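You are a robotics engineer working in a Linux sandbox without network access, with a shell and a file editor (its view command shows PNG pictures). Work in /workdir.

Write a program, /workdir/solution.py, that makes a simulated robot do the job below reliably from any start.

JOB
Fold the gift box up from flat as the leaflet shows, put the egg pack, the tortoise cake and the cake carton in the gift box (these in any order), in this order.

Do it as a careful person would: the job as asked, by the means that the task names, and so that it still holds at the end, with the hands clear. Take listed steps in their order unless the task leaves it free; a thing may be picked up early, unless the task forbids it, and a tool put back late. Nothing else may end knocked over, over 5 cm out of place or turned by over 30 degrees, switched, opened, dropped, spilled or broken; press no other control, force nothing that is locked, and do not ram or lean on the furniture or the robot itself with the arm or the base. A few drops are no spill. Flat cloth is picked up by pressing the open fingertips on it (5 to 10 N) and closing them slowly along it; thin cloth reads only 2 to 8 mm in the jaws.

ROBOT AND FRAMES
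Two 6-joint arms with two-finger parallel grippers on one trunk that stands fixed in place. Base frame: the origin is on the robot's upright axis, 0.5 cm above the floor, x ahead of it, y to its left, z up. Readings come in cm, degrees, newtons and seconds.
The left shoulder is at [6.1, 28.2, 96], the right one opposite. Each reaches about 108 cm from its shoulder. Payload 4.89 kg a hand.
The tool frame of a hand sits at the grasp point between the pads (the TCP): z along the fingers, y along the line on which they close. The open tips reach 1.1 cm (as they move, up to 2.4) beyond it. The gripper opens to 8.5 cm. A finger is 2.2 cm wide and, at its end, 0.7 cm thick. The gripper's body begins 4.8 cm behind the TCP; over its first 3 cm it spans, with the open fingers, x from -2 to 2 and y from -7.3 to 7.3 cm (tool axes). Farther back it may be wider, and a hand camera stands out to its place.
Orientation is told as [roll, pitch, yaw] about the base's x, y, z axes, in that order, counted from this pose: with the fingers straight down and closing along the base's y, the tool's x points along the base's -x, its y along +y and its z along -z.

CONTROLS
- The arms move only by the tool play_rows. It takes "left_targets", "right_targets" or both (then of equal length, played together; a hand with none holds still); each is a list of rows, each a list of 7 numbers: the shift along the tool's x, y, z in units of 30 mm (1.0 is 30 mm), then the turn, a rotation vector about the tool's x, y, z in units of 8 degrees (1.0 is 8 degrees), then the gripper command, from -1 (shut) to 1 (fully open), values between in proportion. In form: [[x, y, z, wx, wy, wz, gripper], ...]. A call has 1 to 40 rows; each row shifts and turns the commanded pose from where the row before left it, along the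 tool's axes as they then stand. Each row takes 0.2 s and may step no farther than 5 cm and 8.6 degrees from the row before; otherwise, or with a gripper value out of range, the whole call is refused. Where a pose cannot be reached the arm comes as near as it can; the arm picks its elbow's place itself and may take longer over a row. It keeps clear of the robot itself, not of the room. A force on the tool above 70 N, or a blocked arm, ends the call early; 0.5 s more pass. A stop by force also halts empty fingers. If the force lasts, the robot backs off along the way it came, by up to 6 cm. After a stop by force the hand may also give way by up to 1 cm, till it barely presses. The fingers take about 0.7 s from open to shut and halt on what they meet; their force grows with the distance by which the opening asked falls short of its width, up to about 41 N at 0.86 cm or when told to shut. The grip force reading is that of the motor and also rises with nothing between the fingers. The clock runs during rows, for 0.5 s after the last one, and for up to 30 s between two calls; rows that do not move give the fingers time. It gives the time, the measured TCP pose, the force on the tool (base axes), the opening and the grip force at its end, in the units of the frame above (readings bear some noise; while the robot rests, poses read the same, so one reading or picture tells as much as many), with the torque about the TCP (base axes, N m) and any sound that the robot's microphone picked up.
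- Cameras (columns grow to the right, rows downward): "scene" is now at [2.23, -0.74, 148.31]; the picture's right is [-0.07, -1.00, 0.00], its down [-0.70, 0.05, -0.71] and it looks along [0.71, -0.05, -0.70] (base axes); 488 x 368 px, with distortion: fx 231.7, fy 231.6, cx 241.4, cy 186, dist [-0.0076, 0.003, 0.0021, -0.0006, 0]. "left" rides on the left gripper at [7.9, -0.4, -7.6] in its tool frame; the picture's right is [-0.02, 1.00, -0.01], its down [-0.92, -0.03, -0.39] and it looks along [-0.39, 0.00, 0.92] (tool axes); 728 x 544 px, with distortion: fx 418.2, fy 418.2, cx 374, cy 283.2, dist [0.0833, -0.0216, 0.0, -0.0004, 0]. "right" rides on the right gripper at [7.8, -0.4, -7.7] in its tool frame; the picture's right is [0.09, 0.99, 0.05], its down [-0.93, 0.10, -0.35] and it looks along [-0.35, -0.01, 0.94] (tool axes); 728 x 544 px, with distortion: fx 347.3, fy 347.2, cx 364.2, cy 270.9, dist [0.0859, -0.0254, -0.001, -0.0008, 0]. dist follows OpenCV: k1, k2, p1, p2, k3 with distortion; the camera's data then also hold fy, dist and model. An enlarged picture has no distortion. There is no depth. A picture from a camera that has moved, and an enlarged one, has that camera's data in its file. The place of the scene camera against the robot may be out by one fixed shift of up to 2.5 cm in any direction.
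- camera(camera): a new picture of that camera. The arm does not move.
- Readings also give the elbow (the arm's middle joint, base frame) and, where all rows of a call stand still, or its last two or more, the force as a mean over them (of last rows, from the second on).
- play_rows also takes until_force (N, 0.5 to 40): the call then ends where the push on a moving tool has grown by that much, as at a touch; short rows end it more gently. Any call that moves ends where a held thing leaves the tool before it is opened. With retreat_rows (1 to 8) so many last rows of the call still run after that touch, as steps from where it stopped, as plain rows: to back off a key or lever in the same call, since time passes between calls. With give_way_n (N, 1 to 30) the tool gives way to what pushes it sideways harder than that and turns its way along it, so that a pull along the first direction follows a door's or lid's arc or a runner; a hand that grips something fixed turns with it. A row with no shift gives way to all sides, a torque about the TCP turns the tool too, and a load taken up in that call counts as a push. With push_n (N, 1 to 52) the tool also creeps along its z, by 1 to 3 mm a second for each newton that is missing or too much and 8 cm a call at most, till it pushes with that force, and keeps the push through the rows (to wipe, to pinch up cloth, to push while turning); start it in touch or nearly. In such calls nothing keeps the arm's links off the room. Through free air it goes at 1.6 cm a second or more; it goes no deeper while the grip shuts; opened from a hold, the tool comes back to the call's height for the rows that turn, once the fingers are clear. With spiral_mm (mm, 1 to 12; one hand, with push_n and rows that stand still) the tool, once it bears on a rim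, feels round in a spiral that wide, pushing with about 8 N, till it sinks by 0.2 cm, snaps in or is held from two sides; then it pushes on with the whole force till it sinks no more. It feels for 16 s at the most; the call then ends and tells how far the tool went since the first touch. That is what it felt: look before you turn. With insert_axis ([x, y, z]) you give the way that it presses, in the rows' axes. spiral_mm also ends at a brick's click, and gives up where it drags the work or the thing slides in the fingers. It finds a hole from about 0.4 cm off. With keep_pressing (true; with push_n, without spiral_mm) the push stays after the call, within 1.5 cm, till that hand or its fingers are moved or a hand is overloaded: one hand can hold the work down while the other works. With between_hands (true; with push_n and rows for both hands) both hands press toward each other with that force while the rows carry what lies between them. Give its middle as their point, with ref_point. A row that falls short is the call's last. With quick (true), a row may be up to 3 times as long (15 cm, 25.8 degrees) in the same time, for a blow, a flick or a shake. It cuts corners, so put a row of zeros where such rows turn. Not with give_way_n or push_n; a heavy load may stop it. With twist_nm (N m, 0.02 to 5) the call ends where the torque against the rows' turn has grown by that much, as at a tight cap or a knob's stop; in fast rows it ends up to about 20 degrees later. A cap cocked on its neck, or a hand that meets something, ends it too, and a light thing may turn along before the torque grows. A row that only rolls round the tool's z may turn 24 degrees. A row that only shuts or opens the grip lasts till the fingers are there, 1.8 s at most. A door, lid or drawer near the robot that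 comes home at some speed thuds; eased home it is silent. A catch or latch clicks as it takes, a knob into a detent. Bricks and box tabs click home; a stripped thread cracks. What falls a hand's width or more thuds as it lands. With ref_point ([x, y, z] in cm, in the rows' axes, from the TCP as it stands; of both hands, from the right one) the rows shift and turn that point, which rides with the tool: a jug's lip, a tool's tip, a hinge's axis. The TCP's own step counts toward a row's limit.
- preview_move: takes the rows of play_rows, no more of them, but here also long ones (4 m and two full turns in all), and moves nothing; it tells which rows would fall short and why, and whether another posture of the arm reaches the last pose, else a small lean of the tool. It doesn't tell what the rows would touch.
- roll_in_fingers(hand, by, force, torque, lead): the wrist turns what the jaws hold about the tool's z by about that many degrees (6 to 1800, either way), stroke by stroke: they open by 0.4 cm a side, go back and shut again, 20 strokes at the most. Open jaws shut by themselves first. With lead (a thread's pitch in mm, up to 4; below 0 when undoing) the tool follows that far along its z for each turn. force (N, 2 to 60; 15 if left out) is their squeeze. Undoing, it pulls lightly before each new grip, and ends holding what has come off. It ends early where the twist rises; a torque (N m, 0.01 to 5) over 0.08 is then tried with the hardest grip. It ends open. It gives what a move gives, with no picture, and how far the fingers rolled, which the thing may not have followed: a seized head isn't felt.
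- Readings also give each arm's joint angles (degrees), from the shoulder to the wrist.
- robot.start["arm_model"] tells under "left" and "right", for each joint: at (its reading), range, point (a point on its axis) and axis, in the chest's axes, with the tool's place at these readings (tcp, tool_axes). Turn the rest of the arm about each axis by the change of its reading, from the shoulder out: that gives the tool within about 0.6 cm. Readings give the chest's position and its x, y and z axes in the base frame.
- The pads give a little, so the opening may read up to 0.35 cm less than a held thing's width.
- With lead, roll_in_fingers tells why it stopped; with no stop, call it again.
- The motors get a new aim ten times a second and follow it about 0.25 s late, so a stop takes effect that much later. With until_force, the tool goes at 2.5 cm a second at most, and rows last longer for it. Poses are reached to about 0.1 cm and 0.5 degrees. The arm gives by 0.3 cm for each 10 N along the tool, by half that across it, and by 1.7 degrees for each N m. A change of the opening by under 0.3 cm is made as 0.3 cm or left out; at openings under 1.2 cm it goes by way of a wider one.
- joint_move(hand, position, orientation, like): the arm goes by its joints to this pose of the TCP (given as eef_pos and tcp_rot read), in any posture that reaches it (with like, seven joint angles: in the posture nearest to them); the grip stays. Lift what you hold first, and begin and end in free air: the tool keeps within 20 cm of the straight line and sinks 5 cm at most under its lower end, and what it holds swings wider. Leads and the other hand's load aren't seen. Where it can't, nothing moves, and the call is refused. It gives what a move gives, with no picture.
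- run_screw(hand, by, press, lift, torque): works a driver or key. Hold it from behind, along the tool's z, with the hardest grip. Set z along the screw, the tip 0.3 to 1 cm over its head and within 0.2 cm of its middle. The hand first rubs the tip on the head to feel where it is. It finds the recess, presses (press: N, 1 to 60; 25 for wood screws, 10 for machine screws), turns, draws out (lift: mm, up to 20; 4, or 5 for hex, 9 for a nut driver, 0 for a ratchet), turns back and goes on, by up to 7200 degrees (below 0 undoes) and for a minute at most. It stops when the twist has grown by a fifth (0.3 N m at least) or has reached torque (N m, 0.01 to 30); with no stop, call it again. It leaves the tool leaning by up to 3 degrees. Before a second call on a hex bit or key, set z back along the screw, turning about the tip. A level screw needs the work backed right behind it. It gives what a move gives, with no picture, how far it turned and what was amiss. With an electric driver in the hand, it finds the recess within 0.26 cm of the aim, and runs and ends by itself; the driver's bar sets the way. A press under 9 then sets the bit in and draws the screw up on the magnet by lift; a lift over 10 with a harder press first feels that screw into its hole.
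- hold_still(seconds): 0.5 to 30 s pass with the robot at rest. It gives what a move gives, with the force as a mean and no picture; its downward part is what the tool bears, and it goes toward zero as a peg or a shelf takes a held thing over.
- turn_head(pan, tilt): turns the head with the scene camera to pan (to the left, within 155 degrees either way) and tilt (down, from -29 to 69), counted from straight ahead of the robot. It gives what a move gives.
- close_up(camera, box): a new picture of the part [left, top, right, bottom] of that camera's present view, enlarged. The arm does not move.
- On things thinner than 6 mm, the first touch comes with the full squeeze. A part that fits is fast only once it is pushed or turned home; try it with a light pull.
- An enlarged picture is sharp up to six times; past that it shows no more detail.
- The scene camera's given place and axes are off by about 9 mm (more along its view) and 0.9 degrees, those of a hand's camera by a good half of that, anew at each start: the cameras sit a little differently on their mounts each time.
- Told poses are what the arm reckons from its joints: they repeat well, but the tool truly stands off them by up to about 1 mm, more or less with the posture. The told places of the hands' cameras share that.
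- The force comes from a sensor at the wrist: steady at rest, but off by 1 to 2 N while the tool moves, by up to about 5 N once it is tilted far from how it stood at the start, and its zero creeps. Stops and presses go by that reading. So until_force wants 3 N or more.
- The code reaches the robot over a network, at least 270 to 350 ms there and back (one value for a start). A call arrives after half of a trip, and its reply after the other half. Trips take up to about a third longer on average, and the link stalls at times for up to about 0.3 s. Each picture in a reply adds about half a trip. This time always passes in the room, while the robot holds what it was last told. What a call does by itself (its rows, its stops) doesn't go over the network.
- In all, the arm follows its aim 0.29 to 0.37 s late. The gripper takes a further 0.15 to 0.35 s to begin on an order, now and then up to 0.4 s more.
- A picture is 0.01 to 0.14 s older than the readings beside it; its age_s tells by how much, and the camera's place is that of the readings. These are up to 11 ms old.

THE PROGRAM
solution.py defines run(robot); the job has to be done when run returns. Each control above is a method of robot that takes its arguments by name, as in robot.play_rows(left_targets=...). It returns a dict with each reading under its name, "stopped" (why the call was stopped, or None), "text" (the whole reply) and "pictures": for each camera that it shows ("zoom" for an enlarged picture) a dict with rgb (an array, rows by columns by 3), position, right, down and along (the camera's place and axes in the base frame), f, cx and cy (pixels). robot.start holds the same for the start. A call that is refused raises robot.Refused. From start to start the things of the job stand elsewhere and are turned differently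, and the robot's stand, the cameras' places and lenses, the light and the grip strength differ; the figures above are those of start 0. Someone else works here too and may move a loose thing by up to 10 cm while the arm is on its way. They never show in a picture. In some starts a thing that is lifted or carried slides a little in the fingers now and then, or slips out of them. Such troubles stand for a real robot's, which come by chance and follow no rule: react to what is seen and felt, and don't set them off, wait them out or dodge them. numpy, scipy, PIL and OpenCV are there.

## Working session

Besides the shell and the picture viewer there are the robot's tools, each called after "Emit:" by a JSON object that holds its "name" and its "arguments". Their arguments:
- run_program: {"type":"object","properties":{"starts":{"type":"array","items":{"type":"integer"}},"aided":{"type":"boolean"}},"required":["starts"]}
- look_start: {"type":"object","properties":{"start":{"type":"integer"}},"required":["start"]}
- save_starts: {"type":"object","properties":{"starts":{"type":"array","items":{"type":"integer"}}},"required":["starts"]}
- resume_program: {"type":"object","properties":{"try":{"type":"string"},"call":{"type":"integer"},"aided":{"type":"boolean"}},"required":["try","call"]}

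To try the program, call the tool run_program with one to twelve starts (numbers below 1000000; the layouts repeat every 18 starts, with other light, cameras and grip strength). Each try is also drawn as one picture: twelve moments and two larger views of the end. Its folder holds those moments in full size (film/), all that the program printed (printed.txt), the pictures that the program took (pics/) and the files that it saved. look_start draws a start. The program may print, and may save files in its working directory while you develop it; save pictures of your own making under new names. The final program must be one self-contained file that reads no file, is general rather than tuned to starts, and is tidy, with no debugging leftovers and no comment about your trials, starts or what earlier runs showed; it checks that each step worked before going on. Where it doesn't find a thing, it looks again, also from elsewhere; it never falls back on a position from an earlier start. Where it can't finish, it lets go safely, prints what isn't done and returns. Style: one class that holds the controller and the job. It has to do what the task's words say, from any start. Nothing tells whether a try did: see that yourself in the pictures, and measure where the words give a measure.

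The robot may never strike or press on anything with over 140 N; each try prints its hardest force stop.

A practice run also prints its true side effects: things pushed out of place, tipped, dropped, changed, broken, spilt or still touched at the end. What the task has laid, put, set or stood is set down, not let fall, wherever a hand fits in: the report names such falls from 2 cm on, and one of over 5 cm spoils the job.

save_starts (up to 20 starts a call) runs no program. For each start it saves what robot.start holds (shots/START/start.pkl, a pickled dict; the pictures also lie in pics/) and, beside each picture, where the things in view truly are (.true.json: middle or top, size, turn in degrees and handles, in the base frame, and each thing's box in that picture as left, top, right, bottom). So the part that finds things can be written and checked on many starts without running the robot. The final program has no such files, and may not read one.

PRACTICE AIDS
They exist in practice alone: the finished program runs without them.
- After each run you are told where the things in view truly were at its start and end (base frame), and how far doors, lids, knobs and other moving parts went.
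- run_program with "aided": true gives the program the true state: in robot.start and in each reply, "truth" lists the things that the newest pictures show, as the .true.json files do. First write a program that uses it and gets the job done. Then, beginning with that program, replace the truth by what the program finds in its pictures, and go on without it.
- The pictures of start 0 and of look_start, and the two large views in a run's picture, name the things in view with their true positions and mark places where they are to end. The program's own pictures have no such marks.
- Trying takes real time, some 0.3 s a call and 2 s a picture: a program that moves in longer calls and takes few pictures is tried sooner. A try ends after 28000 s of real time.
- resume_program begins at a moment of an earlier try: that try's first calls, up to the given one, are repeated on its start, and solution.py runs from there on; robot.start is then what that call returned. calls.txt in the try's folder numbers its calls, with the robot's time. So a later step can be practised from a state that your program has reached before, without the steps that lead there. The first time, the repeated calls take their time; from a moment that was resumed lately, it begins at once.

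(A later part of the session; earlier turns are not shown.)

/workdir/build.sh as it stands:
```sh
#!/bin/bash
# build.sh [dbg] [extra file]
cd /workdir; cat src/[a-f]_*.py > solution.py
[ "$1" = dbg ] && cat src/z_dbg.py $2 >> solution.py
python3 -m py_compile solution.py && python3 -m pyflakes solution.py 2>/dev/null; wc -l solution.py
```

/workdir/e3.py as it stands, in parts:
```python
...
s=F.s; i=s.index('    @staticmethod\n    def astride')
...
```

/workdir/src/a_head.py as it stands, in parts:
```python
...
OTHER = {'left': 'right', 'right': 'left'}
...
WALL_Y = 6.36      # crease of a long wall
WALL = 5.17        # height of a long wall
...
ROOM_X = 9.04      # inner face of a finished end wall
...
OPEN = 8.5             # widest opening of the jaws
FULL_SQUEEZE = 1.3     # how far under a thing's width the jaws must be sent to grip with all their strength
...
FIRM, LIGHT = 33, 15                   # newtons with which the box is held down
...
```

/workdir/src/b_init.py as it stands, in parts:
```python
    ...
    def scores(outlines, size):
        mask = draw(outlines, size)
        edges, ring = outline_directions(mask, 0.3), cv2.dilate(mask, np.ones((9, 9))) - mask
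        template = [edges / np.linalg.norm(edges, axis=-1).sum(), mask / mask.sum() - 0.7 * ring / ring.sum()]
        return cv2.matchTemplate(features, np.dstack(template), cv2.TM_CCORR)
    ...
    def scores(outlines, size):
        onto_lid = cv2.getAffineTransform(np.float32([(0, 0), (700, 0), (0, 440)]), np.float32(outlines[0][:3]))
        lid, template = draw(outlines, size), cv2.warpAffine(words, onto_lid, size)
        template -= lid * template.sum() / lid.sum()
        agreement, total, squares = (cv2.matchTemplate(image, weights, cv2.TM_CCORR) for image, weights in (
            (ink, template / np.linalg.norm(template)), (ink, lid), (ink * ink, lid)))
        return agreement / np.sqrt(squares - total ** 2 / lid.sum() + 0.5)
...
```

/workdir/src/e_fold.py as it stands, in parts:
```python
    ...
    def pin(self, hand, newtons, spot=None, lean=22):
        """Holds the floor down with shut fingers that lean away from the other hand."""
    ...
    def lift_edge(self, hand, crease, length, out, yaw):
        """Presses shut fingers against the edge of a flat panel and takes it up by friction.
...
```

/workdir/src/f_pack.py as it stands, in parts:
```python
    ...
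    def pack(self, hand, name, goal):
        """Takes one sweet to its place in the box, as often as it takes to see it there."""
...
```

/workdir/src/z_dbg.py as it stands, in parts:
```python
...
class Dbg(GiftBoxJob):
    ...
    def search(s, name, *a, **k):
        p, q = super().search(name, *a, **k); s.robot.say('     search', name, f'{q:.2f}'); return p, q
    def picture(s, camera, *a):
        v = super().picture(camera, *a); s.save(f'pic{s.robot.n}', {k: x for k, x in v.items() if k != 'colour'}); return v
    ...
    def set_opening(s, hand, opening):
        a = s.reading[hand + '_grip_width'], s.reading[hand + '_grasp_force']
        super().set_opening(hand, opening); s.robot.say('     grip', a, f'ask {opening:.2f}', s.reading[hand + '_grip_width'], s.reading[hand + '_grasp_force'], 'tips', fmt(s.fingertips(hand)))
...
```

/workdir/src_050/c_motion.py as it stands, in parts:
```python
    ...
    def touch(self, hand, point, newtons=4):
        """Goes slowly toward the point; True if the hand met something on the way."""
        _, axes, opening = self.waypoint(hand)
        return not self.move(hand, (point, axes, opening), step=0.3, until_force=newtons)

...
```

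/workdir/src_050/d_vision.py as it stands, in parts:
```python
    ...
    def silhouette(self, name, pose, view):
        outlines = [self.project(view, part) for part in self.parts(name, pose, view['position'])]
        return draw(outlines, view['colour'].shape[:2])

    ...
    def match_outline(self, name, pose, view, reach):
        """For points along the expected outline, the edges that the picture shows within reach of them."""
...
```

Emit:
{"name": "resume_program", "arguments": {"try": "051_start1815", "call": 179, "aided": true}}

```text
start 1815: the program ran to its end; ended at 478 s after 13 calls; force stops 0; side effects: month box is still touched; picture: runs/058_start1815/film.png
truly, at the start (base frame, cm): gift box middle [42.2, -35.9, 73.9], turned -101.0 degrees; egg pack middle [58.1, -1.6, 77.1], turned -75.0 degrees; gift box inside top [42.6, -36.0, 74.0], turned -101.0 degrees; tortoise cake middle [48.8, -2.8, 75.5], turned 159.0 degrees; cake carton middle [39.3, -5.0, 76.0], turned 84.0 degrees; sweets tray middle [49.0, -3.8, 74.4], turned -81.0 degrees; gift box left inner wall middle [45.5, -18.4, 73.9], turned to 0.0 degrees (shut 90.0, open 0.0); gift box left wall top middle [45.0, -21.1, 73.9], turned to 0.0 degrees (shut 90.0, open 0.0); gift box left back ear middle [53.1, -25.6, 73.9], turned to 0.0 degrees (shut 90.0, open 0.0); gift box right back ear middle [48.5, -49.5, 73.9], turned to 0.0 degrees (shut 90.0, open 0.0); gift box right outer wall middle [39.9, -47.9, 73.9], turned to 0.0 degrees (shut 90.0, open 0.0); gift box left outer wall middle [44.5, -23.9, 73.9], turned to 0.0 degrees (shut 90.0, open 0.0); gift box right wall top middle [39.4, -50.7, 73.9], turned to 0.0 degrees (shut 90.0, open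 0.0); gift box back wall middle [51.0, -37.6, 73.9], turned to 0.0 degrees (shut 90.0, open 0.0); gift box right inner wall middle [38.8, -53.4, 73.9], turned to 0.0 degrees (shut 90.0, open 0.0); gift box right front ear middle [31.3, -46.2, 73.9], turned to 0.0 degrees (shut 90.0, open 0.0)
truly, at the end (base frame, cm): gift box middle [51.0, -39.3, 73.9], turned -100.0 degrees; egg pack middle [58.1, -1.6, 77.1], turned -75.0 degrees; gift box inside top [51.4, -39.4, 74.0], turned -100.0 degrees; tortoise cake middle [48.8, -2.8, 75.5], turned 159.0 degrees; cake carton middle [39.3, -5.0, 76.0], turned 84.0 degrees; gift box left inner wall middle [52.7, -30.4, 76.6], turned to 96.5 degrees (shut 90.0, open 0.0); gift box left outer wall middle [52.8, -29.9, 76.5], turned to 89.5 degrees (shut 90.0, open 0.0); gift box left wall top middle [52.7, -30.1, 79.1], turned to 82.6 degrees (shut 90.0, open 0.0); gift box left back ear middle [56.3, -30.7, 76.4], turned to 89.5 degrees (shut 90.0, open 0.0); gift box right inner wall middle [49.4, -48.2, 76.5], turned to 89.5 degrees (shut 90.0, open 0.0); gift box right outer wall middle [49.3, -48.7, 76.5], turned to 89.4 degrees (shut 90.0, open 0.0); gift box right wall top middle [49.3, -48.5, 79.1], turned to 89.7 degrees (shut 90.0, open 0.0); gift box front wall middle [44.7, -38.1, 76.5], turned to 87.2 degrees (shut 90.0, open 0.0); gift box back wall middle [57.4, -40.5, 76.5], turned to 87.2 degrees (shut 90.0, open 0.0); gift box leaflet middle [76.1, -39.1, 87.0], turned -106.0 degrees; sweets tray middle [49.0, -3.8, 74.4], turned -81.0 degrees
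truly, parts that move: gift box left inner wall turns from 90 (shut) to 0 (open) degrees: 0 at the start, -1.6 to 107.4 on the way, 96.5 at the end; gift box left wall top turns from 90 (shut) to 0 (open) degrees: 0 at the start, 0 to 101.1 on the way, 82.6 at the end; gift box left back ear turns from 90 (shut) to 0 (open) degrees: 0 at the start, -46 to 144.7 on the way, 89.5 at the end; gift box right back ear turns from 90 (shut) to 0 (open) degrees: 0 at the start, -46 to 144.7 on the way, 89.5 at the end; gift box right outer wall turns from 90 (shut) to 0 (open) degrees: 0 at the start, 0 to 90.8 on the way, 89.4 at the end; gift box left outer wall turns from 90 (shut) to 0 (open) degrees: 0 at the start, 0 to 90.5 on the way, 89.5 at the end; gift box right wall top turns from 90 (shut) to 0 (open) degrees: 0 at the start, 0 to 101.8 on the way, 89.7 at the end; gift box back wall turns from 90 (shut) to 0 (open) degrees: 0 at the start, 0 to 153.9 on the way, 87.2 at the end
180 left L (-8.99,0.08,2.22) 1.55 1.6 (1,0,0) R (3.67,-0.09,0.57) (-1,-1,15) 18.8 15 
181 left L (-9.02,0.08,2.22) 1.48 10.4 (4,1,-2) R (3.67,-0.09,0.56) (-1,-2,15) 19.0 15 
182 left L (-9.07,0.02,2.42) 1.35 6.7 (3,1,-4) R (3.65,-0.10,0.61) (-2,-2,15) 18.7 15 
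183 left L (-9.25,-0.01,2.45) 1.0 6.4 (3,1,-4) R (3.64,-0.10,0.59) (-2,-2,15) 19.0 15 
185 left L (-9.30,0.08,3.05) 0.88 1.6 (1,1,-0) R (3.70,-0.06,0.57) (-1,-2,14) 19.1 15 
185 left L (-9.30,0.08,3.05) 0.88 1.6 (1,1,-0) R (3.70,-0.06,0.57) (-1,-2,14) 19.1 15 
186 left L (-9.36,-0.00,3.04) 0.65 28.5 (0,2,2) R (3.70,-0.06,0.57) (-1,-1,15) 19.2 15 
187 left L (-9.41,0.02,2.61) 1.65 0.1 (0,-0,0) R (3.71,-0.05,0.57) (-1,-1,15) 19.4 15 
188 left L (-9.36,-0.02,2.06) 1.65 0.0 (0,0,0) R (3.71,-0.05,0.57) (-1,-1,15) 19.0 15 
189 left L (-9.38,-0.00,2.06) 0.65 28.3 (-1,-2,1) R (3.71,-0.05,0.57) (-1,-1,14) 19.4 15 
190 left L (-9.43,-0.03,1.73) 1.65 0.2 (-0,0,1) R (3.71,-0.05,0.57) (-1,-1,15) 18.4 15 
191 left L (-9.40,0.01,1.67) 0.65 28.6 (1,2,2) R (3.71,-0.05,0.57) (-1,-2,15) 18.8 15 
192 left L (-9.39,-0.01,1.35) 1.65 0.0 (-0,0,0) R (3.71,-0.05,0.57) (-1,-1,14) 19.4 15
```

```bash
cd /workdir && cat > ed.py <<'E'
import glob
def R(a,b):
    hits=[(f,open(f).read()) for f in sorted(glob.glob('/workdir/src/*.py'))]
    hits=[(f,s) for f,s in hits if a in s]
    assert len(hits)==1 and hits[0][1].count(a)==1,(a,[(f,s.count(a)) for f,s in hits])
    open(hits[0][0],'w').write(hits[0][1].replace(a,b))
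E
diff -r src src_050; python3 - <<'E'
exec(open('ed.py').read())
R('''        """Takes the first choice of crease angles with which the box covers the card in the picture best."""
        masks = np.array([self.silhouette('gift box', {**self.box, **angles}, view) > 0 for angles in choices])
''','''        """Takes the first choice of crease angles that best explains the card's area and edges in the picture."""
        poses = [{**self.box, **angles} for angles in choices]
        masks = np.array([self.silhouette('gift box', pose, view) > 0 for pose in poses])
        matches = [self.match_outline('gift box', pose, view, 0.25) for pose in poses]
''')
R('''        cover = np.array([card[mask].sum() for mask in masks])
        self.box.update(choices[np.argmax(cover > cover.max() - 40)])
''','''        scores = np.array([card[mask].sum() + 300 * (len(match['edges']) - match['expected'] / 2)
                           for mask, match in zip(masks, matches)])
        self.box = poses[np.argmax(scores > scores.max() - 40)]
''')
R('''        for _ in range(10):
            self.pin(OTHER[hand], FIRM, -aside - out * 2.3, 32)
            if self.box[wall] < 60:
                if self.lift_edge(hand, out * WALL_Y - aside, WALL, out, 0) < 2.8:
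                    continue
''','''        for _ in range(6):
            self.pin(OTHER[hand], FIRM, -aside - out * 2.3, 32)
            if self.box[wall] < 60:
                for _ in range(2):  # an edge that puts no load on the fingers may have slipped off them
                    if self.lift_edge(hand, out * WALL_Y - aside, WALL, out, 0) > 4.5:
                        break
''')
R('''# Nominal width, the turn after which it looks the same, the least grip force, and how low the
# fingertips go to hover over the sweet, to take it and to leave it in the box.
SWEETS = {
    'cake carton': {'width': 5.0, 'symmetry': 360, 'force': 6, 'hover': 5.3, 'take': 1.7, 'leave': 1.35},
    'egg pack': {'width': 5.05, 'symmetry': 180, 'force': 6, 'hover': 7, 'take': 1.6, 'leave': 1.25},
    'tortoise cake': {'width': 5.2, 'symmetry': 1, 'force': 1.9, 'hover': 4, 'take': -0.15, 'leave': 0.35},
}''','''# Nominal width, the turn after which it looks the same, the grip force and how much the sweet gives
# under it, and how low the fingertips go to hover over the sweet, to take it and to leave it in the box.
SWEETS = {
    'cake carton': {'width': 5.0, 'symmetry': 360, 'force': 10, 'give': 0, 'hover': 5.3, 'take': 1.7, 'leave': 1.35},
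    'egg pack': {'width': 5.05, 'symmetry': 180, 'force': 10, 'give': 0.11, 'hover': 7, 'take': 1.6, 'leave': 1.25},
    'tortoise cake': {'width': 5.2, 'symmetry': 1, 'force': 3, 'give': 0.7, 'hover': 4, 'take': -0.15, 'leave': 0.35},
}''')
R('''FINGER = 1.1 ''','''FULL_SQUEEZE = 1.3     # how far under a thing's width the jaws must be sent to grip with all their strength
FINGER = 1.1 ''')
R('''        self.carrying = None
        self.clicks = 0
''','''        self.carrying = None
        self.grip_strength = None
        self.clicks = 0
''')
R('''        self.pack(hand, 'cake carton', -near * ROOM_X)
''','''        self.set_opening(hand, 0)
        self.grip_strength = self.reading[hand + '_grasp_force']
        self.set_opening(hand, OPEN)
        self.pack(hand, 'cake carton', -near * ROOM_X)
''')
R('''        """Takes a sweet from above with a measured squeeze; True if it is held."""
''','''        """Takes a sweet from above; True if it is held.

        The jaws go to their squeeze in one stroke, as they can bite hard when they stall on a light touch.
        """
''')
R('''            for squeeze in np.arange(0.45, 1.3, 0.1):
                self.set_opening(hand, width + 0.4)
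                self.set_opening(hand, width - squeeze)
                if self.reading[hand + '_grasp_force'] > sweet['force']:
''','''            squeeze = sweet['give'] + FULL_SQUEEZE * sweet['force'] / self.grip_strength
            for further in (0, 0.3, 0.6):
                self.set_opening(hand, width + 0.4)
                self.set_opening(hand, width - squeeze - further)
                if self.reading[hand + '_grasp_force'] > 0.6 * sweet['force']:
''')
R("< SWEETS[name]['force'] / 2","< 0.3 * SWEETS[name]['force']")
R('VERBOSE = ["lift_edge"]','VERBOSE = []')
E
cat > dev/r26.py <<'E'
def run(robot):
    print(robot.start['text'])
E
./build.sh dbg dev/r26.py
```

```text
diff -r src/z_dbg.py src_050/z_dbg.py
7c7
< VERBOSE = ["lift_edge"]
---
> VERBOSE = []
1136 solution.py
```

Emit:
{"name": "resume_program", "arguments": {"try": "051_start1815", "call": 186}}

```text
start 1815: the program ran to its end; ended at 465 s after 0 calls; force stops 1, the hardest at 70 N; side effects: month box is still touched; month box left side is still touched; month box left inner is still touched; picture: runs/059_start1815/film.png
truly, at the start (base frame, cm): gift box middle [42.2, -35.9, 73.9], turned -101.0 degrees; egg pack middle [58.1, -1.6, 77.1], turned -75.0 degrees; gift box inside top [42.6, -36.0, 74.0], turned -101.0 degrees; tortoise cake middle [48.8, -2.8, 75.5], turned 159.0 degrees; cake carton middle [39.3, -5.0, 76.0], turned 84.0 degrees; sweets tray middle [49.0, -3.8, 74.4], turned -81.0 degrees; gift box left inner wall middle [45.5, -18.4, 73.9], turned to 0.0 degrees (shut 90.0, open 0.0); gift box left wall top middle [45.0, -21.1, 73.9], turned to 0.0 degrees (shut 90.0, open 0.0); gift box left back ear middle [53.1, -25.6, 73.9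], turned to 0.0 degrees (shut 90.0, open 0.0); gift box right back ear middle [48.5, -49.5, 73.9], turned to 0.0 degrees (shut 90.0, open 0.0); gift box right outer wall middle [39.9, -47.9, 73.9], turned to 0.0 degrees (shut 90.0, open 0.0); gift box left outer wall middle [44.5, -23.9, 73.9], turned to 0.0 degrees (shut 90.0, open 0.0); gift box right wall top middle [39.4, -50.7, 73.9], turned to 0.0 degrees (shut 90.0, open 0.0); gift box back wall middle [51.0, -37.6, 73.9], turned to 0.0 degrees (shut 90.0, open 0.0); gift box right inner wall middle [38.8, -53.4, 73.9], turned to 0.0 degrees (shut 90.0, open 0.0); gift box right front ear middle [31.3, -46.2, 73.9], turned to 0.0 degrees (shut 90.0, open 0.0)
truly, at the end (base frame, cm): gift box middle [51.0, -39.3, 73.9], turned -100.0 degrees; egg pack middle [58.1, -1.6, 77.1], turned -75.0 degrees; gift box inside top [51.4, -39.4, 74.0], turned -100.0 degrees; tortoise cake middle [48.8, -2.8, 75.5], turned 159.0 degrees; cake carton middle [39.3, -5.0, 76.0], turned 84.0 degrees; gift box left wall top middle [52.7, -30.2, 79.1], turned to 72.7 degrees (shut 90.0, open 0.0); gift box left inner wall middle [52.7, -30.4, 76.6], turned to 107.6 degrees (shut 90.0, open 0.0); gift box left outer wall middle [52.7, -29.9, 76.5], turned to 90.0 degrees (shut 90.0, open 0.0); gift box right inner wall middle [49.3, -48.3, 76.5], turned to 89.5 degrees (shut 90.0, open 0.0); gift box left front ear middle [49.1, -29.5, 76.5], turned to 89.6 degrees (shut 90.0, open 0.0); gift box right outer wall middle [49.3, -48.8, 76.5], turned to 89.4 degrees (shut 90.0, open 0.0); gift box right wall top middle [49.3, -48.6, 79.1], turned to 89.7 degrees (shut 90.0, open 0.0); gift box right back ear middle [52.9, -49.2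, 76.4], turned to 89.5 degrees (shut 90.0, open 0.0); gift box back wall middle [57.4, -40.5, 76.5], turned to 87.2 degrees (shut 90.0, open 0.0); gift box front wall middle [44.6, -38.2, 76.5], turned to 87.2 degrees (shut 90.0, open 0.0); gift box leaflet middle [76.1, -39.1, 87.0], turned -106.0 degrees
truly, parts that move: gift box left inner wall turns from 90 (shut) to 0 (open) degrees: 0 at the start, 0 to 107.6 on the way, 107.6 at the end; gift box left wall top turns from 90 (shut) to 0 (open) degrees: 0 at the start, 0 to 101.1 on the way, 72.7 at the end; gift box left back ear turns from 90 (shut) to 0 (open) degrees: 0 at the start, 0 to 0 on the way, 0 at the end; gift box right back ear turns from 90 (shut) to 0 (open) degrees: 0 at the start, 0 to 89.5 on the way, 89.5 at the end; gift box right outer wall turns from 90 (shut) to 0 (open) degrees: 0 at the start, 0 to 89.4 on the way, 89.4 at the end; gift box left outer wall turns from 90 (shut) to 0 (open) degrees: 0 at the start, 0 to 90 on the way, 90 at the end; gift box right wall top turns from 90 (shut) to 0 (open) degrees: 0 at the start, 0 to 89.7 on the way, 89.7 at the end; gift box back wall turns from 90 (shut) to 0 (open) degrees: 0 at the start, 0 to 87.2 on the way, 87.2 at the end
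t: 465.0
left_eef_pos: [52.76, -30.15, 79.24]
left_tcp_rot: [0.1, -0.2, -10.5]
left_contact_force: [-0.3, 0.8, 1.1]
left_moment: [-0.03, -0.14, -0.02]
left_grip_width: 0.65
left_grasp_force: 28.6
left_joint angles: [48.1, 62.4, 0.0, 45.8, 108.2, 90.2, 37.7]
left_elbow: [30.59, 13.49, 115.69]
right_eef_pos: [50.17, -43.91, 76.58]
right_tcp_rot: [0.2, -22.1, 79.2]
right_contact_force: [0.2, 0.2, 2.3]
right_moment: [-0.1, 0.16, 0.03]
right_grip_width: 0.0
right_grasp_force: 18.7
right_joint angles: [-32.1, 20.5, 0.0, 133.8, 145.7, 69.5, -112.9]
right_elbow: [19.01, -49.29, 135.79]
left joints allow a turn about the tool's z of: [210.0, -130.0]
chest position: [0.0, -0.01, 95.98]
chest axes: [[1.0, 0.0, 0.0], [0.0, 1.0, 0.0], [0.0, 0.0, 1.0]]
head pan, tilt: [-16.8, 55.7]
stops so far: 1, the hardest at 70 N
stopped in row 2 (right hand): the force on the tool passed its limit at 70 N (the readings are from after the stop); the commanded pose is now the measured one
```

```bash
cd /workdir && ./build.sh dbg && cat > chk.py <<'E'
import sys,glob,re
# chk.py run : one compact line set per start
for d in sorted(glob.glob(f'/workdir/runs/{sys.argv[1]}_*')):
    L=open(d+'/log.txt').read().split('\n'); T='\n'.join(L)
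    cnt={k:len(re.findall(k+'@',T)) for k in 'pin lift_edge wait roll_in squeeze_end slide_box hover pick place put_back'.split()}
    qs=[float(x) for x in re.findall(r'fit gift box.* q=(\S+)',T)]
    grips=[];last=None;seq=[]
    for l in L:
        m=re.search(r'grip \(.*ask (\S+) (\S+) (\S+) tips',l)
        if 'hover@' in l: seq=[]
        if m:
            if float(m.group(1))==0 and float(m.group(2))<0.1: grips.append('F'+m.group(3))
            seq.append(m.groups())
        if 'STOP' in l: seq.append(None)
        m=re.search(r'pick@\d+ \w+ (\w+)',l)
        if m:
            g=[s for s in seq if s][1::2]
            grips.append(m.group(1)[:3]+':'+','.join('%s>%s/%s'%s for s in g)+('S' if None in seq else ''))
    odd=[l[:110] for l in L if '!!' in l and 'click' not in l and 'left the tool' not in l]
    print(d.split('start')[-1],' '.join(f'{k[:4]}{v}' for k,v in cnt.items()),'minq',sorted(qs)[:2],'\n    ',*grips,*['\n     '+o for o in odd[:4]])
E
```

```text
1134 solution.py
```

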